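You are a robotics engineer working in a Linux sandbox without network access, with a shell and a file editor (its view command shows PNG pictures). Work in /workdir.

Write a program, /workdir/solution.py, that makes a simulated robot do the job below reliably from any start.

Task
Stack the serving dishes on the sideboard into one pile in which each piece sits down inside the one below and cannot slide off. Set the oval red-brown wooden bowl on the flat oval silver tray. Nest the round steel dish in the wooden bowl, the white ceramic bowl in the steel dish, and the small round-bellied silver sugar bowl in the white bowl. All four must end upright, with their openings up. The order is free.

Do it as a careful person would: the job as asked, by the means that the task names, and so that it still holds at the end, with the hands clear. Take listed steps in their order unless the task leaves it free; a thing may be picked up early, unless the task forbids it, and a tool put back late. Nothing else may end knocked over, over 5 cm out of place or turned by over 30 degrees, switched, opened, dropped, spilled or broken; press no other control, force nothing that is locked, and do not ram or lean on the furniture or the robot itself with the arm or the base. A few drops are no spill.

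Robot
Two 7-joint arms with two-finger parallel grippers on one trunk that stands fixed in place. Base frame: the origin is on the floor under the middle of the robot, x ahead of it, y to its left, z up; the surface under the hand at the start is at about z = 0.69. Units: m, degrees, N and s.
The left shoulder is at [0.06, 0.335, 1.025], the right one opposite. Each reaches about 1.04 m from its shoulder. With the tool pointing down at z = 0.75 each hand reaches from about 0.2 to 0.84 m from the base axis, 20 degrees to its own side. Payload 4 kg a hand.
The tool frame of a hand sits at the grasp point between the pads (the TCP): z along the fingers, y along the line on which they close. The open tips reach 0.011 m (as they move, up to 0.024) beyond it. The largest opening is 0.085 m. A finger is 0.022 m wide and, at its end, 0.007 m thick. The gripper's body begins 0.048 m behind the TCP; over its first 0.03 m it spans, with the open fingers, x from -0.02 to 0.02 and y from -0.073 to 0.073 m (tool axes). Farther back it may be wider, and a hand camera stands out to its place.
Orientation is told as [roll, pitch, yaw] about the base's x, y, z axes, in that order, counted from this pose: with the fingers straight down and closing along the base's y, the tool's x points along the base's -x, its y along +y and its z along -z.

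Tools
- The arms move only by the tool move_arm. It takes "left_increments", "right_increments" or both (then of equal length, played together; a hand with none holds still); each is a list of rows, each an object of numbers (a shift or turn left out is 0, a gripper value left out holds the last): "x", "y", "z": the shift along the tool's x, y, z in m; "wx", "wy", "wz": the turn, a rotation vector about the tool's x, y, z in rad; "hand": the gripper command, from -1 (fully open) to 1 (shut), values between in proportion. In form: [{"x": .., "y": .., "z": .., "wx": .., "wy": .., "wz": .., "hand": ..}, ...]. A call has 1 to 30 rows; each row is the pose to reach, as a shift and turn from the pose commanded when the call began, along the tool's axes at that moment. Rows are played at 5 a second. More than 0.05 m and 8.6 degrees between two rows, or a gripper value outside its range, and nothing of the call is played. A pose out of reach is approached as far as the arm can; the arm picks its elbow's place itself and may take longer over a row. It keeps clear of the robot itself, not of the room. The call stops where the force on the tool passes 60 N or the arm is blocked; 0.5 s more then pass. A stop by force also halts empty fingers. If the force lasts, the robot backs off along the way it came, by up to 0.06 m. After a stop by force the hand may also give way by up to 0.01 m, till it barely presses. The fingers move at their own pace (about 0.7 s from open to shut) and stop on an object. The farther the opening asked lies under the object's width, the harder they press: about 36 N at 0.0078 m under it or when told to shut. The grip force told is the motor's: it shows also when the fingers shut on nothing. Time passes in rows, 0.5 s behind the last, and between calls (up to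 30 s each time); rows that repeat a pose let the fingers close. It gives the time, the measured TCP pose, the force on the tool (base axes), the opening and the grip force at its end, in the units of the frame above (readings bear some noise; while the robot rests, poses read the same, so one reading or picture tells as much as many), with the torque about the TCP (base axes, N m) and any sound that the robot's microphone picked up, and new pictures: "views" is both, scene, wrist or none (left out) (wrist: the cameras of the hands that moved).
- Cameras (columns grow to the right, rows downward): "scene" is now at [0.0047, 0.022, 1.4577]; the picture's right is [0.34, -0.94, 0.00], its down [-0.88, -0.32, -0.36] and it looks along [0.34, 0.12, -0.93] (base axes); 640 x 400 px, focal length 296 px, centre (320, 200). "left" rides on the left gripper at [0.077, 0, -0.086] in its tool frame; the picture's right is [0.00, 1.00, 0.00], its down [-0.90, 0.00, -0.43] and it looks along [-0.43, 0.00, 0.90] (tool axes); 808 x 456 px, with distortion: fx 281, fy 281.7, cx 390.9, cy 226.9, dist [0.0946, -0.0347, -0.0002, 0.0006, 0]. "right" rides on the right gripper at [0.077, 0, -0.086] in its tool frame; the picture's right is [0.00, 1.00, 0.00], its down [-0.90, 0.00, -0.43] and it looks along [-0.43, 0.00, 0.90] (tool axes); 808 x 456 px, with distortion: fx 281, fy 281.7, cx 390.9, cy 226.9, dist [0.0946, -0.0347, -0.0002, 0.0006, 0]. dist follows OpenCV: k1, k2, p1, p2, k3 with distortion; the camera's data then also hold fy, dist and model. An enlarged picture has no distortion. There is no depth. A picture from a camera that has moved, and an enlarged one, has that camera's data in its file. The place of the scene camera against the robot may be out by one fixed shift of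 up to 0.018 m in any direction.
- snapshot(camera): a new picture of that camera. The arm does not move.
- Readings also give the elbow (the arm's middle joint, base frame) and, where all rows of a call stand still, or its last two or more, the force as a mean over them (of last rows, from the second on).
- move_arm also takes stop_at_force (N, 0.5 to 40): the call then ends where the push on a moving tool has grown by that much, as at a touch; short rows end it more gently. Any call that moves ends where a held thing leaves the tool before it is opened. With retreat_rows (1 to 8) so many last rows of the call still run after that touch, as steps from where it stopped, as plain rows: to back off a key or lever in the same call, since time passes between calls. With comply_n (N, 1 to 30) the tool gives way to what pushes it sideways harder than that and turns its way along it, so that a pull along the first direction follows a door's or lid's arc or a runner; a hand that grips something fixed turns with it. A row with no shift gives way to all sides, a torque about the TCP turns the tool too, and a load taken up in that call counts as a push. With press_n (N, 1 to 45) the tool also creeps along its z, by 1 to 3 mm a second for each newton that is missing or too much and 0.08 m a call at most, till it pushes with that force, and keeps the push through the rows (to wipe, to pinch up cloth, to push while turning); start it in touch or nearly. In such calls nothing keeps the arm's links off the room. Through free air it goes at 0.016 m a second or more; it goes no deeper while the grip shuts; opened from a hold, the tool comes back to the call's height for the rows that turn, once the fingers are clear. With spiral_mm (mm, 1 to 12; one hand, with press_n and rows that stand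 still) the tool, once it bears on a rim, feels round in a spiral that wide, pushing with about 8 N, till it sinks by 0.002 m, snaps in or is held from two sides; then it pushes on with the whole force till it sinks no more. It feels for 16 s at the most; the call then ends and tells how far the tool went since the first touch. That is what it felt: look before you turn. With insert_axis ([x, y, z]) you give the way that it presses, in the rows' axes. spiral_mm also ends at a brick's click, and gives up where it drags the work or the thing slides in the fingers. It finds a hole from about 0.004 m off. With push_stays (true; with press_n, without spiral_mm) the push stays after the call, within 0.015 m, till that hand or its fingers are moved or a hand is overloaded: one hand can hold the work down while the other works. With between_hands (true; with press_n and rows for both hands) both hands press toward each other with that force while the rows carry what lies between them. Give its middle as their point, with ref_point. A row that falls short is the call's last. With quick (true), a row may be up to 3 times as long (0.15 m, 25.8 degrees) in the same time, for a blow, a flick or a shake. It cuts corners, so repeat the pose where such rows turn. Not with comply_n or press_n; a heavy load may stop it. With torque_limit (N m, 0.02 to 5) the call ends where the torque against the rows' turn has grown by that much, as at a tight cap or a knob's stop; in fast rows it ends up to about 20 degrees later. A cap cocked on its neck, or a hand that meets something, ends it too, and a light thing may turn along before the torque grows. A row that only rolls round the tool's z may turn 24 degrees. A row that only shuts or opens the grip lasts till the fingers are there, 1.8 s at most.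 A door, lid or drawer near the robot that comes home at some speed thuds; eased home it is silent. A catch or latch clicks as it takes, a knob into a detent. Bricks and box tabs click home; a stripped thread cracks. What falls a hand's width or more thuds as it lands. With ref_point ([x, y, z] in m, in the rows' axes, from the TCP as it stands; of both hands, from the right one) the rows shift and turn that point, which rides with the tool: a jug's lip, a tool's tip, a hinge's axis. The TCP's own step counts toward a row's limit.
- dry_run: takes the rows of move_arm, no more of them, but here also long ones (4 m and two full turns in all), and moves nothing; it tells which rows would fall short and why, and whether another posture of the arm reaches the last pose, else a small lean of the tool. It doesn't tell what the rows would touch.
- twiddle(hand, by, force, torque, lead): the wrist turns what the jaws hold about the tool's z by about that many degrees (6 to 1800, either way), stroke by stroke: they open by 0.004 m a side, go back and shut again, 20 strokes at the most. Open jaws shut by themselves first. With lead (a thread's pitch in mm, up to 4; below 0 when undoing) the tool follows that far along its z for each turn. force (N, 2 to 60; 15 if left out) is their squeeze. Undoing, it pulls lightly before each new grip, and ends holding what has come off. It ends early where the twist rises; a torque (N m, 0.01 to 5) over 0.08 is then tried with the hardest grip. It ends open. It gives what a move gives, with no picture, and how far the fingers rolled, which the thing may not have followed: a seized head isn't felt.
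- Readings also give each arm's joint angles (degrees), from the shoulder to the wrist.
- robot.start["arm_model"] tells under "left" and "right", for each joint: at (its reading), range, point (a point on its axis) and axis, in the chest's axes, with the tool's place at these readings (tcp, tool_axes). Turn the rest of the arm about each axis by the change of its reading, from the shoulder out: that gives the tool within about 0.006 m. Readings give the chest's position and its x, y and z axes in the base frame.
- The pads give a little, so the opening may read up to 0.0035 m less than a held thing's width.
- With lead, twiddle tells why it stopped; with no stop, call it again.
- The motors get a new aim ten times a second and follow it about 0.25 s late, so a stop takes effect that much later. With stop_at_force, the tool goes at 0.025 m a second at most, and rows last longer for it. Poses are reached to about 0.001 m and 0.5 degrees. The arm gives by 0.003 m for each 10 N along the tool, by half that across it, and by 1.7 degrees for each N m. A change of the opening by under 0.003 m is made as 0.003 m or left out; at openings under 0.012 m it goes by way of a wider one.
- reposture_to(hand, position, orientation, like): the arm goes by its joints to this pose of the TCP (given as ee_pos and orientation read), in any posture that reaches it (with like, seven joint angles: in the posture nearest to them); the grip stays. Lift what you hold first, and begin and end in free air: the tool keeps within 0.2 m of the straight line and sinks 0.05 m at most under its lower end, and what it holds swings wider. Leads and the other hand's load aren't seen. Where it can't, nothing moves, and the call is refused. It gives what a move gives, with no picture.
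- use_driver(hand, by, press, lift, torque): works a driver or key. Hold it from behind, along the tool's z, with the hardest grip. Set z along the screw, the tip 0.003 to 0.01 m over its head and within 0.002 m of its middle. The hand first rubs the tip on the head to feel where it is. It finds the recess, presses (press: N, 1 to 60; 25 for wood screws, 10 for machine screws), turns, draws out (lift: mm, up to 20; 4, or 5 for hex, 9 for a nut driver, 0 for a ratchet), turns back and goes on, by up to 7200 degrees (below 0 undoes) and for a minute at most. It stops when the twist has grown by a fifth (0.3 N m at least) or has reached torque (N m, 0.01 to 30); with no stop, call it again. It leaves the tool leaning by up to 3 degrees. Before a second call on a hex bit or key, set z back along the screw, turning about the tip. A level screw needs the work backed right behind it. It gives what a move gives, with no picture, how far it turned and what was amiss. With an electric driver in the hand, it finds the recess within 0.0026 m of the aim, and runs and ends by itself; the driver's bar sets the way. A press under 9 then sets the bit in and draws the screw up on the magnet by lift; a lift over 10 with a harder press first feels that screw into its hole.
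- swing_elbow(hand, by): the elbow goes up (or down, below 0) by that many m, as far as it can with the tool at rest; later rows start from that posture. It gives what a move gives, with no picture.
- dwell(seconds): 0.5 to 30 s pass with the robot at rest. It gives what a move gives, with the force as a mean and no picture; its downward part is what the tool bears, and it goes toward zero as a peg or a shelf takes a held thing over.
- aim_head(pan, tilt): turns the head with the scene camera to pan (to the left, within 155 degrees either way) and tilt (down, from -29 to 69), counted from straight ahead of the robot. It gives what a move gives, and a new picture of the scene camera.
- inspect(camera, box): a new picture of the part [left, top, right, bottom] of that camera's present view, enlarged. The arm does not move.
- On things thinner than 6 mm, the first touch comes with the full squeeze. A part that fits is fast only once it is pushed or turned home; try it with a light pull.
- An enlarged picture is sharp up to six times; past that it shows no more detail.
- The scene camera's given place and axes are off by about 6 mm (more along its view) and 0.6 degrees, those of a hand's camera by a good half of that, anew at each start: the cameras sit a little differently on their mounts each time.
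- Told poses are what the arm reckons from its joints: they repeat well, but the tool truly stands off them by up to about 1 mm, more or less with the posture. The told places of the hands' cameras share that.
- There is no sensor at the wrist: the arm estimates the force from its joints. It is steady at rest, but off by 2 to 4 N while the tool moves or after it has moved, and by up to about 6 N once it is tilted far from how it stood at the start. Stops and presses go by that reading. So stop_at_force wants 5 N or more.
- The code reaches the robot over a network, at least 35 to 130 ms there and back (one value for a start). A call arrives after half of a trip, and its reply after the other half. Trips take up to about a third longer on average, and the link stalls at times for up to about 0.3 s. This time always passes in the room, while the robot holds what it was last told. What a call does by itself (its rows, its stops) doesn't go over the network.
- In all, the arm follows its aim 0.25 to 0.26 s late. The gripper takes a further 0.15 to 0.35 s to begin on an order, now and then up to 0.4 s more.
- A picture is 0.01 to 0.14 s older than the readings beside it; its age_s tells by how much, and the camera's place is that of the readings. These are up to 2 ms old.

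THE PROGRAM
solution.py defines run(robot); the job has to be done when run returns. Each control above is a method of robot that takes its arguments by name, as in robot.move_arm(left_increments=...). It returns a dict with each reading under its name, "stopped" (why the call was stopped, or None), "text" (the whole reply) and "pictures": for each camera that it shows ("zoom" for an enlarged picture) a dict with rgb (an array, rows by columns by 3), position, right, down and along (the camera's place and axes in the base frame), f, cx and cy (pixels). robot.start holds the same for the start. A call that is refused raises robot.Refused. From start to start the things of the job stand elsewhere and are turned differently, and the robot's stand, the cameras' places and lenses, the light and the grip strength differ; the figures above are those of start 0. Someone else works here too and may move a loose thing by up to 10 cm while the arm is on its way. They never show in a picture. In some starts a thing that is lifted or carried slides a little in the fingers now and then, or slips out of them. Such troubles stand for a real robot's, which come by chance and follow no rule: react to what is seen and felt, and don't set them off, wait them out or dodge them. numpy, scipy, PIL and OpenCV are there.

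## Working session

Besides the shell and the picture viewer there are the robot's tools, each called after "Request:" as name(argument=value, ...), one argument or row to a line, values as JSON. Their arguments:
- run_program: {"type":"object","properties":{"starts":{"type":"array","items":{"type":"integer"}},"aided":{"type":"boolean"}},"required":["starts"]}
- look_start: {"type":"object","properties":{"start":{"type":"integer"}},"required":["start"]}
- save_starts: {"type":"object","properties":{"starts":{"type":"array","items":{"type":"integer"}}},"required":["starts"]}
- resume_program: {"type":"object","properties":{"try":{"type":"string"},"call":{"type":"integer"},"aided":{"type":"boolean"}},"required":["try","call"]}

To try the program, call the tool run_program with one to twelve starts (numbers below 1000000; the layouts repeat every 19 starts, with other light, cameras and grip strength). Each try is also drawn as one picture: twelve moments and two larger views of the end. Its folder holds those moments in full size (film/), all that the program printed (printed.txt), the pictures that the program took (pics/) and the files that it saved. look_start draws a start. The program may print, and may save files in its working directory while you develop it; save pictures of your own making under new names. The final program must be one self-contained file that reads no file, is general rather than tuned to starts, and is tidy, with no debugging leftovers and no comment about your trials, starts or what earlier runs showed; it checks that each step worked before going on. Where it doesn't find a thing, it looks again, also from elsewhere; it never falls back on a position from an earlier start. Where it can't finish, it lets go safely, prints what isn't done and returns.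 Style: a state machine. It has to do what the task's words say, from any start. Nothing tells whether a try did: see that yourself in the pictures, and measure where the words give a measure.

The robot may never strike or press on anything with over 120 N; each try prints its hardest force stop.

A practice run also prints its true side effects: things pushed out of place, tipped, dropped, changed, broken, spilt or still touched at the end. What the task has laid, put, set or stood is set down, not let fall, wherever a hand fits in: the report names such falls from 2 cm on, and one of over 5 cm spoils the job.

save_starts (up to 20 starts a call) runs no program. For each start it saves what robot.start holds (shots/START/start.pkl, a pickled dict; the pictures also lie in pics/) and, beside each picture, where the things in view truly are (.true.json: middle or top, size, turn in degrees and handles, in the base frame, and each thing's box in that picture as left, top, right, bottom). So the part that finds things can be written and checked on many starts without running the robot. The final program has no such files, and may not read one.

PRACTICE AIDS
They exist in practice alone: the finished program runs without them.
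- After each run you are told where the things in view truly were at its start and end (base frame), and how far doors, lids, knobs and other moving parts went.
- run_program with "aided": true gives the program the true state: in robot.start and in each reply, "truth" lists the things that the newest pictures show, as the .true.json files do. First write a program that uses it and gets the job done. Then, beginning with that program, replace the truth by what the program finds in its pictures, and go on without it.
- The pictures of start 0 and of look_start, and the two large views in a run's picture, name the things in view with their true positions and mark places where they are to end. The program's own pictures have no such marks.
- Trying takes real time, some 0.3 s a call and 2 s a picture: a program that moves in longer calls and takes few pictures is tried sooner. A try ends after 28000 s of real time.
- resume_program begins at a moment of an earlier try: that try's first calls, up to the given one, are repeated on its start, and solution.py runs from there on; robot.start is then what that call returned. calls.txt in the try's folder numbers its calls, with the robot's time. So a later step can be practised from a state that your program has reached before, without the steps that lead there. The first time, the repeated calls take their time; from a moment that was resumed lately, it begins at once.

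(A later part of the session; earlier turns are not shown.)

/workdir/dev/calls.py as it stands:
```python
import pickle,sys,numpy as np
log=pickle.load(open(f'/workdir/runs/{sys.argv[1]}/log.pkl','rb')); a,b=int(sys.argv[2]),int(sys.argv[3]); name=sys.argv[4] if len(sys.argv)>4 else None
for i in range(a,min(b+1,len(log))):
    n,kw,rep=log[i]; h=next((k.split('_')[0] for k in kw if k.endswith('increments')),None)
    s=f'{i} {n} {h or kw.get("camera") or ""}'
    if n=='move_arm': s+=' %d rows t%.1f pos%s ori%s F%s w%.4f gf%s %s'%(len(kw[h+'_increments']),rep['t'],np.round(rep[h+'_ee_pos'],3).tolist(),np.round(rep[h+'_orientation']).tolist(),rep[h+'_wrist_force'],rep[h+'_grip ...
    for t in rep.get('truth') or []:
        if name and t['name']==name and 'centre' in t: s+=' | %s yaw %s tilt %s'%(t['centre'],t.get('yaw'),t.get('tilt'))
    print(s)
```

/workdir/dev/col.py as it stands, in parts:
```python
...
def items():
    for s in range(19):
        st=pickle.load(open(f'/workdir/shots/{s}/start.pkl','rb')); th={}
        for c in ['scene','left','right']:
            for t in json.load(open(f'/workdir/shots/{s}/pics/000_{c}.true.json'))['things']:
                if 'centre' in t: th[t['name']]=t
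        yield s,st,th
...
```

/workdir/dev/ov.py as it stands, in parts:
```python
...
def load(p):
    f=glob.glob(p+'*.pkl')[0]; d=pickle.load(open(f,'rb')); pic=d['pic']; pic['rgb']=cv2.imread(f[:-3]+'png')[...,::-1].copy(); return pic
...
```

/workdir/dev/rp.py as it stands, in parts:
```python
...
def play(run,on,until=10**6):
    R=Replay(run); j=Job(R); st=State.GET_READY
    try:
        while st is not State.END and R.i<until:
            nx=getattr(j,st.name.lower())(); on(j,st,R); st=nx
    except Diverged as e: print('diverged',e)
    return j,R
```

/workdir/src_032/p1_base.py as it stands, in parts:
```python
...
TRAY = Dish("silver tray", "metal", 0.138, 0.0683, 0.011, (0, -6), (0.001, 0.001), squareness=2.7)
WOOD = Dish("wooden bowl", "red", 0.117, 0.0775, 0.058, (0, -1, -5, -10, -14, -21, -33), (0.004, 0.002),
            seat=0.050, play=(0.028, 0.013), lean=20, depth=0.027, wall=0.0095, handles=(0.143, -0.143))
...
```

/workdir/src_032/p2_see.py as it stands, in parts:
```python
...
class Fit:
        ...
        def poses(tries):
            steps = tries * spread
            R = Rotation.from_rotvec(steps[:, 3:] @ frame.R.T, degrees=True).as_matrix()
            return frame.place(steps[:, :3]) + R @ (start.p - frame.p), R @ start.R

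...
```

```bash
cd /workdir && cat src/p3_map.py; cat dev/hook.py dev/rp.py
```

```text
# ---------------------------------------------------------------- what is in the way

CELL = 0.005
CORNER = np.array([0.0, -1.0])
GRID = np.mgrid[0:0.9:CELL, -1.0:1.0:CELL].transpose(1, 2, 0)
LEVELS = np.arange(0, 0.33, 0.01)


def cells(points):
    index = np.rint((points[..., :2] - CORNER) / CELL).astype(int)
    return np.clip(index[..., 0], 0, GRID.shape[0] - 1), np.clip(index[..., 1], 0, GRID.shape[1] - 1)


def distance_to(mask):
    return cv2.distanceTransform((~mask).astype(np.uint8), cv2.DIST_L2, 5).clip(0, 1000) * CELL


def footprint(dish, pose):
    mask = np.zeros(GRID.shape[:2], np.uint8)
    cv2.fillConvexPoly(mask, cv2.convexHull(np.stack(cells(pose.place(body(dish)))[::-1], 1).astype(np.int32)), 1)
    for point in np.transpose(cells(pose.place(handles(dish)))):
        cv2.circle(mask, (int(point[1]), int(point[0])), 1, 1, -1)
    return mask > 0


def top_of(dish, pose):
    return pose.place(body(dish))[:, 2].max() - TABLE


def carve(bounds, views, poses):
    """Lower the bounds on the clutter's height: where a camera sees bare wood, the air before it is free."""
    for view in views:
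        bare = view.bare_wood()
        for height in LEVELS:
            free = sample(bare, view.project(np.dstack([GRID, np.full(bounds.shape, TABLE + height)]))) > 0.5
            bounds[free] = np.minimum(bounds[free], height)
    for dish, pose in poses.items():
        distance = distance_to(footprint(dish, pose))
        bounds[(distance == 0) | (distance < 0.04) & (bounds < top_of(dish, pose) + 0.025)] = 0
    bounds[(bounds < 0.055) | (GRID[..., 0] < min(pose.p[0] for pose in poses.values()))] = 0


def solid(bounds, poses):
    """The clutter's heights, with open frames and narrow gaps filled, except round the dishes, and with no specks."""
    filled = cv2.morphologyEx(bounds, cv2.MORPH_CLOSE, np.ones((27, 27), np.uint8))
    near_dish = distance_to(np.any([footprint(dish, pose) for dish, pose in poses.items()], 0)) < 0.02
    return cv2.morphologyEx(np.where(near_dish, bounds, filled), cv2.MORPH_OPEN, np.ones((3, 3), np.uint8))


class Room:
    """The clutter and the dishes that stay put, as obstacles."""

    def __init__(self, clutter, poses):
        self.heights = walls = clutter
        self.carry_floor = np.full(clutter.shape, TABLE + 0.022)
        for dish, pose in poses.items():
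            mask, top = footprint(dish, pose), top_of(dish, pose)
            self.heights = np.maximum(self.heights, mask * top)
            walls = np.maximum(walls, (mask & (distance_to(~mask) <= 2 * CELL)) * top)
            ramp_up = TABLE + top + 0.018 - np.maximum(distance_to(mask) - 0.03, 0)
            self.carry_floor = np.maximum(self.carry_floor, ramp_up)
        self.gaps = np.array([distance_to(walls > height) - distance_to(walls <= height) for height in LEVELS])

    def crowding(self, points, margin=0.022, power=2):
        """How badly each set of points cuts into a margin round the obstacles, or into the sideboard."""
        height = points[..., 2] - TABLE - 0.004
        layer = np.clip(height // LEVELS[1], 0, len(LEVELS) - 1).astype(int)
        beside = 1 - self.gaps[(layer, *cells(points))] / margin
        return (np.maximum(beside, 0) ** power + np.maximum(-height / 0.002, 0) ** 2).sum(-1)

    def shortfall(self, points):
        """How far each set of points has to rise to pass well over everything near it."""
        roof = cv2.dilate(self.heights.astype(np.float32), np.ones((11, 11), np.uint8))
        return np.maximum(TABLE + roof[cells(points)] + 0.025 - points[..., 2], 0).max(-1)

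    def is_free(self, dish, pose):
        """Whether nothing stands under a dish."""
        return not self.heights[footprint(dish, pose)].any()

    def free_spot(self, dish, near, front, span):
        """A roomy place for a dish close to a point, behind x = front and within span along y, or None."""
        room = np.minimum(distance_to(self.heights > 0) - dish.span, 0.05)
        cost = np.linalg.norm(GRID - near[:2], axis=2) - 8 * room
        cost[(room < 0) | (GRID[..., 0] < front) | (GRID[..., 1] < span[0]) | (GRID[..., 1] > span[1])] = np.inf
        best = np.unravel_index(cost.argmin(), cost.shape)
        return np.r_[GRID[best], TABLE + dish.height] if np.isfinite(cost[best]) else None


# ---------------------------------------------------------------- planning

def hand_points(opening):
    """Points on the outside of a hand with its camera, its back block and its wrist, in the tool frame."""
    half = opening / 2
    return np.vstack([box((-0.011, 0.011), (-half - 0.007, 0, half + 0.007), (TIP,)),
                      box((-0.015, 0.015), (-half - 0.025, half + 0.025), (-0.025,)),
                      box((-0.02, 0.02), (-0.073, 0.073), (-0.052,)),
                      box((-0.056, 0.065, 0.1), (-0.02, 0.02), (-0.08,)),
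                      box((-0.056,), (-0.02, 0.02), (-0.123,)),
                      box((0.045, 0.075), (-0.052, 0, 0.052), (-0.14,)),
                      ring(0.042, 0.042, -0.085, 8), ring(0.045, 0.045, -0.18, 8), ring(0.055, 0.055, -0.3, 8)])


def grasps(dish, slants):
    """Tool poses in the dish's frame that pinch its wall, slanted along it, each with a cost for a poor hold."""
    wall = dish.rim(-0.002, 24)
    for (point, normal), flip, slant in product(zip(wall, outward(wall)), (0, 180), slants):
        if all(point[0] * np.sign(end) < 0.55 * dish.a for end in dish.handles):
            heading = np.degrees(np.arctan2(-normal[0], normal[1]))
            R = turn("xz", (-dish.lean, heading)) @ turn("zy", (flip, slant)) @ TOOL_DOWN
            tool = Pose(point + R[:, 2] * (dish.depth * np.cos(np.radians(slant)) - TIP), R)
            yield tool, 50 * abs(np.cross(point, normal)[2]) + (slant / 25) ** 2


def backed(tool, by):
    return tool.shifted(-by * tool.R[:, 2])


def shoulder(hand):
    return np.array([0.06, SIDE[hand] * 0.335, 1.025])


def wrist_twist(hand, tool):
    """The tool's yaw as the middle of the wrist's range and the twist away from that, in degrees."""
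    out = tool.p - shoulder(hand)
    middle = 0.85 * np.degrees(np.arctan2(out[1], out[0])) + SIDE[hand] * 127
    return middle, wrapped(Pose(tool.p, tool.R @ TOOL_DOWN).yaw - middle)


def swing(hand, first, last):
    """The turn about the vertical from one tool pose to another, the way round that the wrist allows."""
    return sum(wrist_twist(hand, last)) - sum(wrist_twist(hand, first))


def stretch(hand, wrists):
    """Cost of places of the wrist that are far from its shoulder or close to either shoulder."""
    own, far = (np.linalg.norm(wrists - shoulder(each), axis=-1) for each in (hand, other(hand)))
    return 6 * np.maximum(np.max([(own - 0.65) / 0.085, (0.34 - own) / 0.1, (0.24 - far) / 0.11], 0), 0) ** 3


def strain(hand, tool):
    """Cost of a pose that lies near the limits of the arm."""
    return stretch(hand, backed(tool, WRIST).p) + (max(abs(wrist_twist(hand, tool)[1]) - 110, 0) / 30) ** 2


def flight(hand, start, goal, room, opening):
    """Waypoints for an empty hand: up as far as needed, across, and straight down."""
    angle = swing(hand, start, goal)
    unswung = Pose(goal.p, turn("z", -angle) @ goal.R)
    shares = np.linspace(0, 1, 16)
    poses = [Pose(pose.p, turn("z", share * angle) @ pose.R) for share in shares
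             for pose in [between(start, unswung, share)]]
    points = hand_points(opening)
    needed = np.array([pose.p[2] for pose in poses]) + room.shortfall(np.array([pose.place(points) for pose in poses]))
    heights = (needed - 0.04 * np.maximum(abs(np.subtract.outer(range(16), range(16))) - 1, 0)).max(1)
    heights = np.minimum(heights, max(needed.max(), start.p[2], goal.p[2]))
    return [pose.shifted((height - pose.p[2]) * UP) for pose, height in zip(poses, heights)] + [goal]


def haul(hand, dish, start, target, held, room, front):
    """Cost and tool waypoints of a low carry round the clutter, ending level above the target."""
    grip = held.inverse()
    angle = swing(hand, start @ grip, target @ grip)
    legs = [(0, 1, 9), (1, 2, 22), (2, 3, 4)]  # away, across while turning, and in
    shares = np.concatenate([np.linspace(first, last, count, endpoint=False) for first, last, count in legs] + [[3]])
    turned, unswung = np.clip(shares - 1, 0, 1), level(start.p, target.yaw - angle)
    frames = [Pose(np.zeros(3), turn("z", share * angle) @ between(start, unswung, share).R) for share in turned]
    outline, bottom = np.vstack([dish.rim(0, 20), handles(dish)]), body(dish, 12)[12:]
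    shapes = np.array([frame.place(np.vstack([outline, bottom, grip.place(hand_points(0.01))])) for frame in frames])

    def detours(radii, count):
        return [np.zeros(3)] + [point for radius in radii for point in ring(radius, radius, 0, count)]

    corners = np.array([[start.p, start.p + out, target.p + back, target.p]
                        for out, back in product(detours((0.04, 0.09, 0.15, 0.22), 16), detours((0.05,), 8))])
    blend = np.maximum(1 - abs(shares[:, None] - np.arange(4)), 0)
    paths = blend @ corners
    foot = room.carry_floor[cells(paths[:, :, None] + shapes[:, :len(outline)])].max(2)
    paths[..., 2] = foot - shapes[:, :len(outline) + len(bottom), 2].min(1)
    turning = 0.1 * np.radians(abs(angle) + start.tilt) * np.diff(turned)
    steps = np.linalg.norm(np.diff(paths, axis=1), axis=2) + turning
    over_edge = np.maximum(front - paths[..., 0], 0) / 0.03
    burden = 1 + 100 * room.crowding(paths[:, :, None] + shapes, 0.04, 4) + 10 * (foot - TABLE) + over_edge ** 2
    wrists = paths + [frame.place(backed(grip, WRIST).p) for frame in frames]
    costs = (steps * burden[:, 1:]).sum(1) + stretch(hand, wrists[:, 1:-1]).max(1)
    best = costs.argmin()
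    return costs[best], [frame.shifted(p) @ grip for frame, p in zip(frames, paths[best])]

import pickle as _pk, time as _time
_TN={TRAY:'silver tray',WOOD:'wooden bowl',STEEL:'steel parts dish',WHITE:'water bowl',SUGAR:'silver sugar bowl'}
_SN={TRAY:'tray',WOOD:'wood',STEEL:'steel',WHITE:'white',SUGAR:'sugar'}
class _Tap:
    def __init__(s, robot):
        s._r=robot; s.start=robot.start; s.Refused=robot.Refused; s.log=[]; s.truth={}; s.busy=(); s.out=[]; s.t=0; s._add('start',{},robot.start)
    def _add(s,name,kw,rep):
        rep=dict(rep); s.t=rep.get('t',s.t); i=len(s.log)
        rep['pictures']={c:{**p,'rgb':cv2.imencode('.png',np.ascontiguousarray(p['rgb']))[1].tobytes()} for c,p in (rep.get('pictures') or {}).items()}
        s.log.append((name,kw,rep))
        for t in rep.get('truth') or []:
            if 'centre' in t:
                o=s.truth.get(t['name']); s.truth[t['name']]=t
                if o and t['name'] not in s.busy and np.linalg.norm(np.subtract(o['centre'],t['centre']))>0.005: s.out.append('**MOVED@%d %s %s->%s yaw %s->%s tilt %s'%(i,t['name'],o['centre'],t['centre'],o.get('yaw'),t.get('yaw'),t.get('tilt')))
        if rep.get('stopped'): s.out.append('!!@%d %s'%(i,rep['stopped'][10:75]))
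        txt=rep.get('text') or ''
        if name=='dry_run' and 'short' in txt: s.out.append('dry:'+txt[:5]+txt[txt.find('('):][:48])
        if name=='move_arm' and 'out of reach' in txt: s.out.append('SHORT@%d '%i+txt[txt.find('(',txt.find('out of reach')):][:75].split('\n')[0])
        if 'leant' in txt: s.out.append('!!LEANT@%d '%i+[l for l in txt.split('\n') if 'leant' in l][0])
        if name=='move_arm' and 'sound' in txt: s.out.append('SOUND@%d '%i+txt[txt.find('sound'):][:60].split('\n')[0])
    def __getattr__(s,name):
        f=getattr(s._r,name)
        def g(**kw):
            rep=f(**kw); s._add(name,kw,rep); return rep
        return g
def _err(tap,d,p):
    t=tap.truth.get(_TN[d])
    if not t: return ' [%.3f %.3f %.3f] t%.0f'%(*p.p,p.tilt)
    c=np.array(t['centre'],float); yaw=np.radians(t['yaw'])
    if d is SUGAR: c[:2]-=0.0105*np.array([np.cos(yaw),np.sin(yaw)])
    e=(p.p-p.R[:,2]*d.height/2-c)*1000
    return ' e%d,%d,%d'%tuple(np.round(e))+(' t%.0f/%s'%(p.tilt,t.get('tilt')) if p.tilt>.5 or t.get('tilt') else '')+(' y%.0f'%wrapped(p.yaw-t['yaw'],180 if d.oval else 360) if d.handles else '')
def _traced(tap,write):
    global print
    j=Job(tap); out=tap.out; qs=[]; held=[]; inside=[0]
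    ref0=Fit.refine; find0=Job.find; set0=settled; print0=print
    def ref(s,start,spread,pivot=None,*a,**k):
        r=ref0(s,start,spread,pivot,*a,**k)
        if inside[0]: pass
        elif pivot is not None: held.append(r)
        else: qs.append('c%.2f'%r.quality)
        return r
    def sett(fit,start):
        inside[0]+=1; r=set0(fit,start); inside[0]-=1
        qs.append('%.2f/%.1f'%(r.quality,r.seen)+(_err(tap,fit.dish,r.pose) if st.name=='REACH' else '')); return r
    top0=Fit.topple
    def top(s,up):
        inside[0]+=1; r=top0(s,up); inside[0]-=1
        qs.append('T%.2f/%.1f'%(r.quality,r.seen)); return r
    Fit.topple=top
    def find(s,d,*a,**k):
        qs.clear(); r=find0(s,d,*a,**k); out.append('%s %s%s'%(_SN[d],' '.join(qs),_err(tap,d,r) if r else ' NONE')); qs.clear(); return r
    Fit.refine=ref; Job.find=find; globals()['settled']=sett
    globals()['print']=lambda *a: (print0(*a),out.append('>>> '+' '.join(map(str,a))))
    st=State.GET_READY
    if tap.t>5:
        j.handled=[WOOD,STEEL,WHITE,SUGAR]; j.front=0.33
        for d in PILE:
            c=tap.truth.get(_TN[d])
            if c: j.poses[d]=level(np.add(c['centre'],(0,0,d.height/2)),c['yaw'])
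        j.poses[SUGAR]=level([*(j.poses.get(SUGAR) or j.poses[WHITE]).p[:2]+(0.02,-0.02),0.85])
        out.append('seeded %d'%len(j.poses))
    try:
        while st is not State.END:
            e=j.errand; tap.busy=(_TN[e.dish],) if e and st.name in('GRIP','CARRY','LOWER','RELEASE','PUT_BACK','SET_DOWN') else ()
            if st.name=='CARRY': tool0=j.arms.tool(e.hand); n0=len(tap.log); 
            if st.name=='CARRY':
                look0=j.look; snap={}
                def look(h): v=look0(h); snap.update(tap.truth); return v
                j.look=look
            nx=getattr(j,st.name.lower())(); e=j.errand
            if st.name=='CARRY': del j.look
            if held:
                b=Sighting(tool0@e.held,0,held[0].seen); h=e.held; now=tap.truth; tap.truth=snap; up=h.R[:,2]; g=h.inverse()
                out.insert(0,'HELD %s/%.1f%s lean%.0f pitch%.0f deep%.0f'%(','.join('%.2f'%x.quality for x in held),b.seen,_err(tap,e.dish,b.pose),np.degrees(np.arcsin(up[1]*np.sign(h.p[1])*-1)),np.degrees(np.arcsin(up[0])),-g.place(UP*TIP)[2]*1e3)); tap.truth=now; held.clear()
            if st.name=='REACH': out[:0]=qs; qs.clear()
            if st.name=='CHOOSE' and nx.name=='REACH':
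                pk,pl=e.tool_at(e.origin),e.tool_at(e.target); az=lambda t,p: np.degrees(np.arctan2(*(t.p-p.p)[1::-1]))
                out.append('%s %s->%s side %.0f->%.0f yaw %.0f->%.0f'%(e.hand,_SN[e.dish],_SN.get(e.base),az(pk,e.origin),az(pl,e.target),sum(wrist_twist(e.hand,pk)),sum(wrist_twist(e.hand,pl))))
            if st.name in('GRIP','LOWER','SET_DOWN'): out.append('w%.4f Fz%.0f'%(j.arms.opening(e.hand),j.arms.readings[e.hand+'_wrist_force'][2]))
            if out: write('%3d %3.0fs %-6s %s\n'%(len(tap.log)-1,tap.t,st.name,' | '.join(dict.fromkeys(out))))
            out.clear(); st=nx
    finally:
        Fit.refine=ref0; Fit.topple=top0; Job.find=find0; globals()['settled']=set0; globals()['print']=print0
        if out: write('... '+' | '.join(out)+'\n')
    return j
def run(robot):
    tap=_Tap(robot)
    with open('trace.txt','w') as f:
        try: _traced(tap,lambda s:(f.write(s),f.flush()))
        finally: _pk.dump(tap.log,open('log.pkl','wb'))
"""Replays a run through the present code; calls on(job, state, replay) after every state."""
exec(open('/workdir/dev/common.py').read())
class Diverged(BaseException): pass
class Replay:
    class Refused(Exception): pass
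    def __init__(s,run):
        s.log=pickle.load(open(f'/workdir/runs/{run}/log.pkl','rb')); s.i=0; s.start=s.dec(s.log[0][2])
    def dec(s,rep):
        rep=dict(rep); rep['pictures']={c:{**p,'rgb':cv2.imdecode(np.frombuffer(p['rgb'],np.uint8),1)} for c,p in rep['pictures'].items()}
        return rep
    def __getattr__(s,name):
        def g(**kw):
            s.i+=1
            while name!='dry_run' and s.i<len(s.log) and s.log[s.i][0]=='dry_run': s.i+=1
            if s.i>=len(s.log) or s.log[s.i][0]!=name or kw.get('camera')!=s.log[s.i][1].get('camera'): raise Diverged(f'{s.i} {name}')
            return s.dec(s.log[s.i][2])
        return g
def play(run,on,until=10**6):
    R=Replay(run); j=Job(R); st=State.GET_READY
    try:
        while st is not State.END and R.i<until:
            nx=getattr(j,st.name.lower())(); on(j,st,R); st=nx
    except Diverged as e: print('diverged',e)
    return j,R
```

```bash
cd /workdir && cat > dev/t50.py <<'EOF'
import sys
exec(open('/workdir/dev/rp.py').read())
def on(j,st,R):
    s=' '.join('%s %s y%.0f t%.0f |'%(d.name[:6],np.round(p.p,3),p.yaw,p.tilt) for d,p in j.poses.items() if d in (TRAY,WOOD))
    e=j.errand
    print(R.i,st.name,s, 'target y%.0f'%e.target.yaw if e else '')
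play(sys.argv[1],on,int(sys.argv[2]))
EOF
python dev/t50.py 032_start107 92; python dev/calls.py 032_start107 42 58 | cut -c1-220
```

```text
4 GET_READY  
24 SWEEP wooden [ 0.356 -0.168  0.748] y68 t0 | silver [0.323 0.168 0.701] y84 t0 | 
28 CHOOSE wooden [ 0.356 -0.168  0.748] y68 t0 | silver [0.323 0.168 0.701] y84 t0 | target y84
33 REACH wooden [ 0.356 -0.168  0.748] y68 t0 | silver [0.323 0.168 0.701] y84 t0 | target y84
35 GRIP wooden [ 0.356 -0.168  0.748] y68 t0 | silver [0.323 0.168 0.701] y84 t0 | target y84
38 CARRY wooden [ 0.356 -0.169  0.774] y67 t0 | silver [0.323 0.168 0.701] y84 t0 | target y84
41 CARRY wooden [ 0.356 -0.023  0.777] y67 t0 | silver [0.323 0.168 0.701] y84 t0 | target y84
43 CARRY wooden [0.323 0.169 0.776] y84 t1 | silver [0.323 0.168 0.701] y84 t0 | target y84
44 LOWER wooden [0.323 0.167 0.75 ] y84 t0 | silver [0.323 0.168 0.701] y84 t0 | target y84
49 RELEASE wooden [0.323 0.167 0.75 ] y84 t0 | silver [0.323 0.168 0.701] y84 t0 | target y84
57 SURVEY wooden [0.326 0.162 0.751] y72 t0 | silver [0.323 0.168 0.701] y84 t0 | target y84
61 CHOOSE wooden [0.326 0.162 0.751] y72 t0 | silver [0.323 0.168 0.701] y84 t0 | target y-123
66 REACH wooden [0.326 0.162 0.751] y72 t0 | silver [0.323 0.168 0.701] y84 t0 | target y-123
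68 GRIP wooden [0.326 0.162 0.751] y72 t0 | silver [0.323 0.168 0.701] y84 t0 | target y-123
71 CARRY wooden [0.326 0.162 0.751] y72 t0 | silver [0.323 0.168 0.701] y84 t0 | target y-123
74 CARRY wooden [0.326 0.162 0.751] y72 t0 | silver [0.323 0.168 0.701] y84 t0 | target y-123
76 CARRY wooden [0.326 0.162 0.751] y72 t0 | silver [0.323 0.168 0.701] y84 t0 | target y-123
77 LOWER wooden [0.326 0.162 0.751] y72 t0 | silver [0.323 0.168 0.701] y84 t0 | target y-123
82 RELEASE wooden [0.326 0.162 0.751] y72 t0 | silver [0.323 0.168 0.701] y84 t0 | target y-123
89 SURVEY wooden [0.326 0.162 0.751] y72 t0 | silver [0.323 0.168 0.701] y84 t0 | target y-123
92 CHOOSE wooden [0.326 0.162 0.751] y72 t0 | silver [0.323 0.168 0.701] y84 t0 | target y147
42 snapshot right
43 snapshot left
44 move_arm right 10 rows t120.7 pos[0.248, 0.175, 0.747] ori[20.0, -0.0, -95.0] F[0.9, -0.8, 1.8] w0.0048 gf26.6 
45 move_arm right 3 rows t121.8 pos[0.248, 0.175, 0.747] ori[20.0, -1.0, -95.0] F[1.8, -0.7, 2.9] w0.0099 gf0.4 
46 move_arm right 3 rows t123.3 pos[0.248, 0.175, 0.747] ori[20.0, -1.0, -95.0] F[0.5, -2.2, 1.7] w0.0223 gf0.0 
47 move_arm right 9 rows t127.3 pos[0.221, 0.178, 0.823] ori[20.0, -1.0, -95.0] F[0.6, -0.7, 0.2] w0.0223 gf0.0 
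48 snapshot right
49 snapshot left
50 move_arm right 21 rows t132.4 pos[0.421, -0.3, 1.099] ori[0.0, 0.0, -127.0] F[1.3, -0.2, 1.8] w0.0223 gf0.1 
51 reposture_to 
52 move_arm right 12 rows t137.3 pos[0.311, -0.3, 1.09] ori[-0.0, 20.0, 180.0] F[2.9, -1.7, 3.2] w0.0223 gf0.0 
53 move_arm right 3 rows t139.3 pos[0.31, -0.3, 1.09] ori[0.0, 20.0, 180.0] F[2.6, -1.1, 2.6] w0.0849 gf0.0 
54 move_arm left 11 rows t142.1 pos[0.42, 0.3, 1.1] ori[0.0, -0.0, 127.0] F[-0.6, 1.0, -0.2] w0.0851 gf0.1 
55 move_arm left 12 rows t145.1 pos[0.309, 0.3, 1.089] ori[0.0, 20.0, 180.0] F[0.6, -0.8, 0.4] w0.0851 gf0.1 
56 snapshot left
57 snapshot right
58 move_arm left 4 rows t150.9 pos[0.31, 0.39, 1.07] ori[12.0, 18.0, 180.0] F[-0.4, -2.1, 0.1] w0.0851 gf0.1 
```

View /workdir/runs/032_start107/film.png

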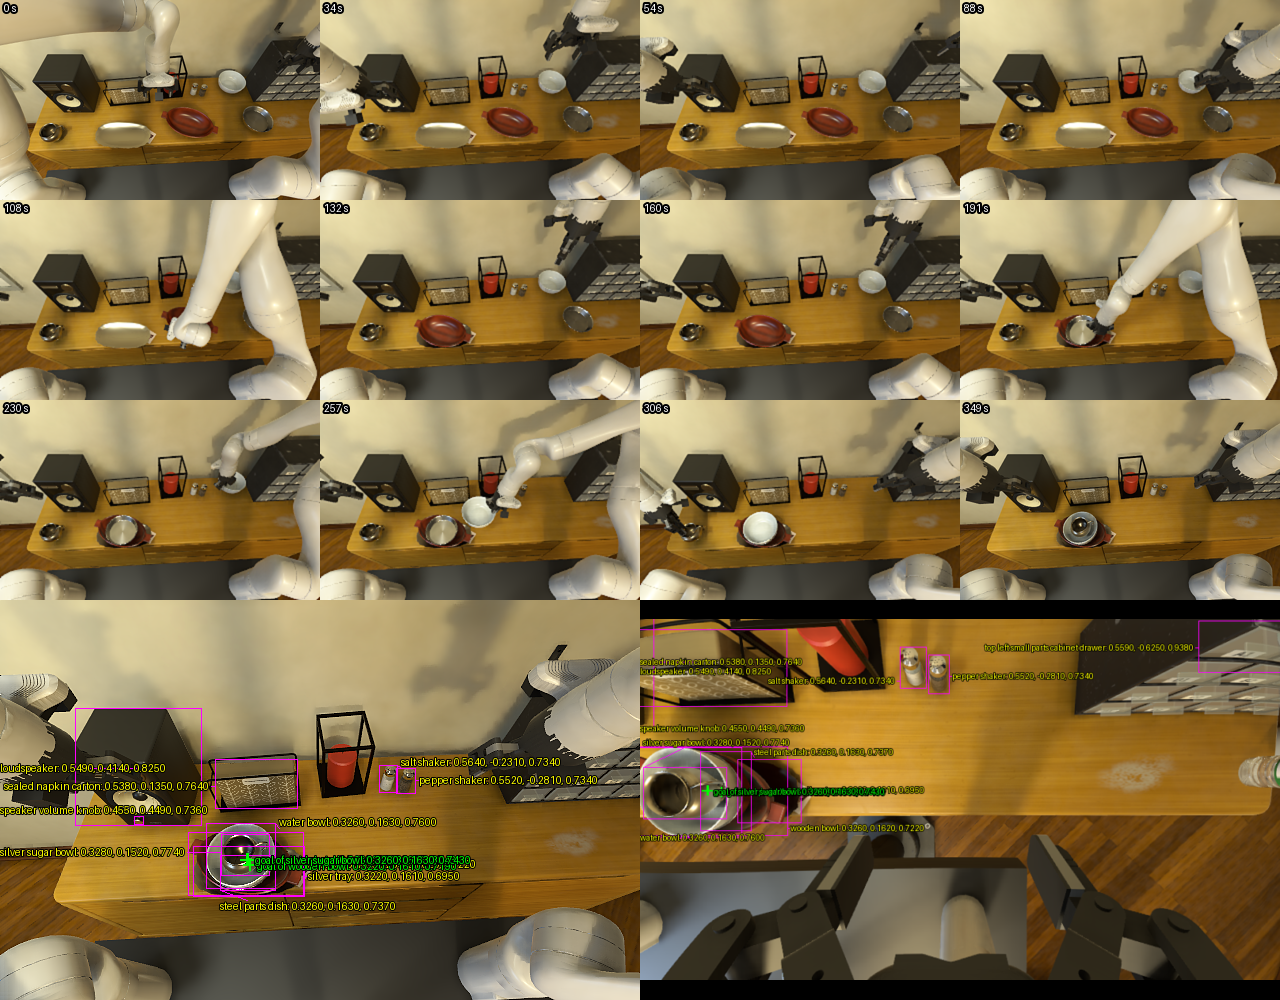

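```bash
cd /workdir && cat > dev/t51.py <<'EOF'
import sys,pickle,cv2,numpy as np
run=sys.argv[1]; ids=list(map(int,sys.argv[2:]))
log=pickle.load(open(f'/workdir/runs/{run}/log.pkl','rb'))
ims=[]
for i in ids:
    for c,p in log[i][2]['pictures'].items():
        im=cv2.imdecode(np.frombuffer(p['rgb'],np.uint8),1)[...,::-1].copy()
        cv2.putText(im,f'{i} {c}',(5,20),0,0.7,(255,255,255),2); ims.append(im)
if len(ims)%2: ims.append(np.zeros_like(ims[0]))
cv2.imwrite('/workdir/dev/out.png',np.vstack([np.hstack(ims[i:i+2]) for i in range(0,len(ims),2)]))
EOF
python dev/t51.py 032_start107 42 43 48 49 56 57; python - <<'EOF'
import pickle
log=pickle.load(open('/workdir/runs/032_start107/log.pkl','rb'))
for i in (41,44,45,46,47): print(i,log[i][2]['text'][:700],'\n')
EOF
```

```text
41 t: 116.8
left_ee_pos: [0.3099, 0.4857, 1.0701]
left_orientation: [11.9, 17.8, -180.0]
left_wrist_force: [-0.5, -0.6, -0.3]
left_moment: [-0.15, 0.06, 0.18]
left_grip_width: 0.0851
left_grip_force: 0.0
left_joint angles: [-124.7, 38.0, -114.2, 108.9, 20.3, 72.7, 8.5]
left_elbow: [-0.0971, 0.5309, 1.3603]
right_ee_pos: [0.2483, 0.1765, 0.7731]
right_orientation: [19.7, 0.1, -94.7]
right_wrist_force: [2.1, -2.6, -2.6]
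right_moment: [0.46, 0.33, 0.06]
right_grip_width: 0.0048
right_grip_force: 26.4
right_joint angles: [59.2, 55.7, -37.8, 89.6, 61.9, 60.4, -39.3]
right_elbow: [0.242, -0.037, 1.265]
right joints allow a turn about the tool's z of: [170.0, -220.0]
chest position: [0.0002, 0.0, 1.02 

44 t: 120.7
left_ee_pos: [0.3099, 0.4856, 1.0701]
left_orientation: [11.9, 17.8, -180.0]
left_wrist_force: [-0.6, -0.5, -0.5]
left_moment: [-0.16, 0.04, 0.18]
left_grip_width: 0.0851
left_grip_force: 0.0
left_joint angles: [-124.7, 38.0, -114.2, 108.9, 20.3, 72.7, 8.5]
left_elbow: [-0.0971, 0.5309, 1.3603]
right_ee_pos: [0.2482, 0.1753, 0.7474]
right_orientation: [19.9, -0.3, -94.7]
right_wrist_force: [0.9, -0.8, 1.8]
right_moment: [0.25, 0.47, 0.0]
right_grip_width: 0.0048
right_grip_force: 26.6
right_joint angles: [60.3, 58.1, -36.0, 89.8, 63.6, 58.6, -41.1]
right_elbow: [0.2419, -0.0249, 1.2499]
right joints allow a turn about the tool's z of: [170.0, -220.0]
chest position: [0.0002, 0.0, 1. 

45 t: 121.8
left_ee_pos: [0.3099, 0.4856, 1.0701]
left_orientation: [11.9, 17.8, -180.0]
left_wrist_force: [-0.4, -0.7, -0.3]
left_mean force: [-0.49, -0.6, -0.46]
left_moment: [-0.14, 0.07, 0.18]
left_grip_width: 0.0851
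left_grip_force: 0.1
left_joint angles: [-124.7, 38.0, -114.2, 108.9, 20.3, 72.7, 8.5]
left_elbow: [-0.0971, 0.5309, 1.3603]
right_ee_pos: [0.2482, 0.1753, 0.7467]
right_orientation: [20.0, -0.8, -94.7]
right_wrist_force: [1.8, -0.7, 2.9]
right_mean force: [2.49, -1.24, 3.25]
right_moment: [0.16, 0.32, 0.04]
right_grip_width: 0.0099
right_grip_force: 0.4
right_joint angles: [60.4, 58.4, -36.0, 89.1, 63.2, 59.2, -40.5]
right_elbow: [0.2419, -0.0231, 1.2481]
right joints allow a  

46 t: 123.3
left_ee_pos: [0.3099, 0.4856, 1.0701]
left_orientation: [11.9, 17.8, -180.0]
left_wrist_force: [-0.3, -0.5, -0.5]
left_mean force: [-0.49, -0.56, -0.45]
left_moment: [-0.17, 0.09, 0.17]
left_grip_width: 0.0851
left_grip_force: 0.1
left_joint angles: [-124.7, 38.0, -114.2, 108.9, 20.3, 72.7, 8.5]
left_elbow: [-0.0971, 0.5309, 1.3603]
right_ee_pos: [0.2476, 0.1754, 0.7468]
right_orientation: [20.0, -0.8, -94.7]
right_wrist_force: [0.5, -2.2, 1.7]
right_mean force: [1.23, -1.52, 1.77]
right_moment: [0.32, 0.16, 0.02]
right_grip_width: 0.0223
right_grip_force: 0.0
right_joint angles: [60.5, 58.4, -36.0, 89.2, 63.2, 59.2, -40.6]
right_elbow: [0.241, -0.0229, 1.2489]
right joints allow a  

47 t: 127.3
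left_ee_pos: [0.3099, 0.4856, 1.0701]
left_orientation: [11.9, 17.8, -180.0]
left_wrist_force: [-0.7, -0.5, -0.4]
left_moment: [-0.17, 0.03, 0.18]
left_grip_width: 0.0851
left_grip_force: 0.2
left_joint angles: [-124.7, 38.0, -114.2, 108.9, 20.3, 72.7, 8.5]
left_elbow: [-0.0971, 0.5309, 1.3603]
right_ee_pos: [0.2207, 0.1783, 0.8231]
right_orientation: [19.9, -0.6, -94.6]
right_wrist_force: [0.6, -0.7, 0.2]
right_moment: [0.14, 0.03, -0.1]
right_grip_width: 0.0223
right_grip_force: 0.0
right_joint angles: [61.0, 51.6, -40.8, 87.7, 57.3, 66.7, -37.2]
right_elbow: [0.2251, -0.0469, 1.2889]
right joints allow a turn about the tool's z of: [170.0, -220.0]
chest position: [0.0002, 0.0, 1. 
```

View /workdir/dev/out.png

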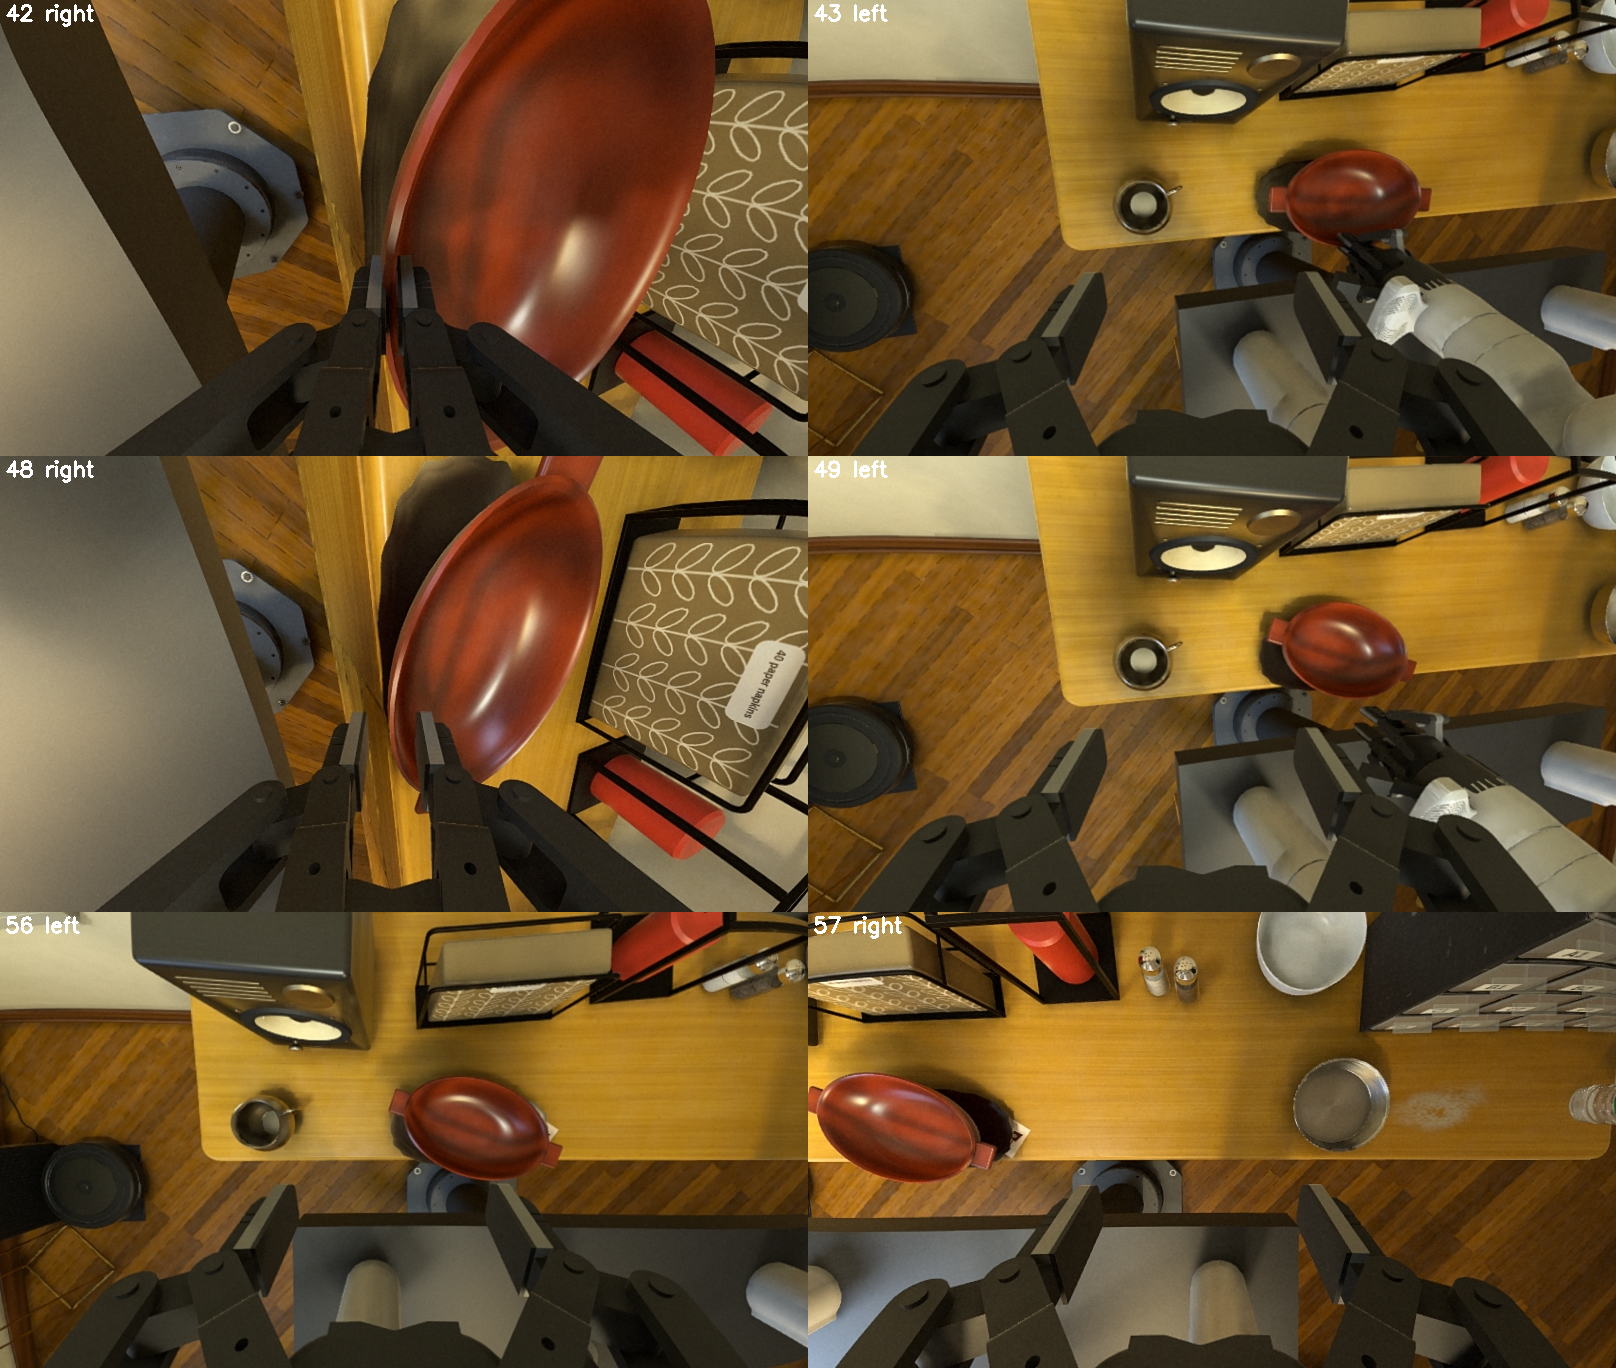

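```bash
cd /workdir && cat runs/032_start96/printed.txt; grep -n "sugar->" runs/032_start96/trace.txt | head -3; awk '$1>=125' runs/032_start96/trace.txt | cut -c1-260
```

```text
The sugar bowl needs a new grip.
The sugar bowl has to go to a free spot first.
The sugar bowl isn't where it was.
The sugar bowl has to go to a free spot first.
The sugar bowl isn't where it was.
The sugar bowl has to go to a free spot first.
The sugar bowl isn't where it was.
The sugar bowl has to go to a free spot first.
The sugar bowl slipped out.
The sugar bowl has to go to a free spot first.
The sugar bowl needs a new grip.
The pile is complete.
28:129 295s CHOOSE left sugar->white side -162->-165 yaw 108->105
36:184 444s CHOOSE >>> The sugar bowl has to go to a free spot first. | left sugar->None side -159->-162 yaw 151->127
39:199 486s CHOOSE >>> The sugar bowl has to go to a free spot first. | left sugar->None side -160->-162 yaw 149->127
126 285s SURVEY sugar 1.62/2.0 [0.308 0.459 0.767] t0 | white 1.49/3.5 [0.380 0.180 0.790] t0 | steel  [0.380 0.180 0.759] t0 | wood c0.90 c0.88 [0.379 0.179 0.748] t0 | tray c1.14 c1.17 [0.382 0.176 0.701] t0
129 295s CHOOSE left sugar->white side -162->-165 yaw 108->105
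134 304s REACH  1.88/0.9 [0.310 0.460 0.767] t0 | 1.63/0.8 [0.312 0.460 0.767] t0
136 308s GRIP   w0.0079 Fz2
139 311s CARRY  HELD 0.26/1.0 [0.309 0.458 0.793] t0 lean16 pitch0 deep22 | white 1.56/1.0 [0.378 0.187 0.790] t0
141 311s CARRY  HELD 0.29,0.43,0.41,1.01/1.0 [0.322 0.353 0.817] t33 lean-15 pitch11 deep5 | >>> The sugar bowl needs a new grip.
142 316s SET_DOWN !!@142  row 16 (left hand): the force on the tool changed by as much as  | w0.0050 Fz2
154 337s SURVEY sugar 0.60/3.0 0.60/3.1 0.40/3.0 0.36/4.0 0.53/3.0 T0.68/2.8 T0.86/2.9 T0.72/3.0 T0.71/3.2 T0.75/2.7 T0.71/3.1 NONE | white 1.50/2.7 [0.378 0.182 0.790] t0 | steel  [0.378 0.182 0.759] t0 | wood c0.79 c0.67 [0.379 0.179 0.748] t0 | tray c1.22 c
180 405s SWEEP  sugar 0.86/5.2 0.38/6.2 0.42/4.0 0.41/7.0 0.33/4.9 T1.14/5.0 T0.61/6.9 T0.52/6.5 T0.48/6.5 T0.93/1.1 T0.58/2.8 [0.354 0.387 0.759] t45 | white 1.43/6.0 [0.379 0.180 0.790] t0 | steel  [0.379 0.180 0.759] t0 | wood c0.77 c0.74 [0.379 0.179 0.748
184 444s CHOOSE >>> The sugar bowl has to go to a free spot first. | left sugar->None side -159->-162 yaw 151->127
188 457s REACH  2.07/0.9 [0.341 0.390 0.757] t49 | >>> The sugar bowl isn't where it was.
196 478s SURVEY sugar 1.38/1.0 [0.355 0.387 0.758] t42 | white 1.52/1.7 [0.378 0.181 0.790] t0 | steel  [0.378 0.181 0.759] t0 | wood c0.85 c0.69 [0.379 0.179 0.748] t0 | tray c1.14 c1.16 [0.382 0.176 0.701] t0
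199 486s CHOOSE >>> The sugar bowl has to go to a free spot first. | left sugar->None side -160->-162 yaw 149->127
203 499s REACH  2.08/0.9 [0.346 0.385 0.749] t60 | >>> The sugar bowl isn't where it was.
210 515s SURVEY sugar 1.34/1.0 [0.354 0.386 0.758] t41 | white 1.53/1.7 [0.378 0.181 0.790] t0 | steel  [0.378 0.181 0.759] t0 | wood c0.85 c0.72 [0.379 0.179 0.748] t0 | tray c1.14 c1.17 [0.382 0.176 0.701] t0
213 525s CHOOSE >>> The sugar bowl has to go to a free spot first. | right sugar->None side 146->162 yaw 34->53
218 540s REACH  1.09/1.0 [0.348 0.384 0.751] t60 | >>> The sugar bowl isn't where it was.
228 566s SURVEY sugar 1.23/1.1 [0.353 0.386 0.757] t39 | white 1.52/1.7 [0.378 0.181 0.790] t0 | steel  [0.378 0.181 0.759] t0 | wood c0.87 c0.74 [0.379 0.179 0.748] t0 | tray c1.20 c1.22 [0.382 0.176 0.701] t0
231 574s CHOOSE >>> The sugar bowl has to go to a free spot first. | left sugar->None side 101->-178 yaw 3->86
236 593s REACH  1.30/0.9 [0.350 0.385 0.754] t43
238 596s GRIP   w0.0040 Fz-3
241 599s CARRY  HELD 0.11/1.1 [0.353 0.386 0.783] t39 lean16 pitch-24 deep18 | !!@241  row 7 (left hand): the held thing left the tool; the commanded p
241 599s CARRY  >>> The sugar bowl slipped out.
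252 622s SURVEY sugar 0.76/2.6 0.88/3.0 0.73/2.9 0.46/3.6 0.52/3.0 T1.41/3.0 T0.62/3.6 T0.70/3.2 T0.75/3.0 T0.64/3.9 T0.61/3.8 [0.343 0.422 0.752] t58 | white 1.45/3.2 [0.378 0.183 0.790] t0 | steel  [0.378 0.183 0.759] t0 | wood c0.78 c0.74 [0.379 0.179 0.748
255 644s CHOOSE >>> The sugar bowl has to go to a free spot first. | right sugar->None side 108->162 yaw 4->53
260 658s REACH  1.08/1.0 [0.340 0.421 0.752] t56
262 661s GRIP   w0.0065 Fz-1
265 667s CARRY  HELD 0.55/1.3 [0.347 0.421 0.778] t57 lean19 pitch-47 deep10
268 670s CARRY  HELD 0.37,0.71,0.74,0.72/1.3 [0.317 0.439 0.789] t13 lean6 pitch-53 deep-0
270 670s CARRY  HELD 0.69,0.60,0.80,0.81/1.5 [0.313 0.425 0.803] t3 lean3 pitch-51 deep-3 | >>> The sugar bowl needs a new grip.
271 674s SET_DOWN w0.0058 Fz-1
286 708s SURVEY sugar 1.44/3.0 [0.309 0.419 0.767] t0 | white 1.45/2.7 [0.379 0.179 0.790] t0 | steel  [0.379 0.179 0.759] t0 | wood c0.78 c0.64 [0.379 0.179 0.748] t0 | tray c1.22 c1.23 [0.382 0.176 0.701] t0
289 716s CHOOSE left sugar->white side -156->-150 yaw 114->120
294 725s REACH  2.01/0.9 [0.307 0.422 0.767] t0 | 1.64/0.8 [0.307 0.423 0.767] t0
296 728s GRIP   w0.0097 Fz-2
299 734s CARRY  HELD 0.88/1.0 [0.307 0.420 0.791] t1 lean16 pitch-1 deep21 | white 1.54/1.0 [0.378 0.187 0.790] t0
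301 734s CARRY  HELD 1.08,1.00,1.04,0.97/1.0 [0.376 0.182 0.886] t1 lean16 pitch-0 deep23 | white 1.40/1.4 [0.378 0.182 0.790] t0
302 740s LOWER  !!@302  row 23 (left hand): the force on the tool changed by as much as  | w0.0097 Fz1
314 762s SURVEY sugar 1.63/3.7 [0.372 0.183 0.814] t0 | white c1.19 c1.18 [0.378 0.187 0.790] t0 | steel  [0.378 0.187 0.759] t0 | wood c0.77 c0.73 [0.379 0.179 0.748] t0 | tray c1.16 c1.16 [0.382 0.176 0.701] t0
314 762s CHOOSE >>> The pile is complete.
```

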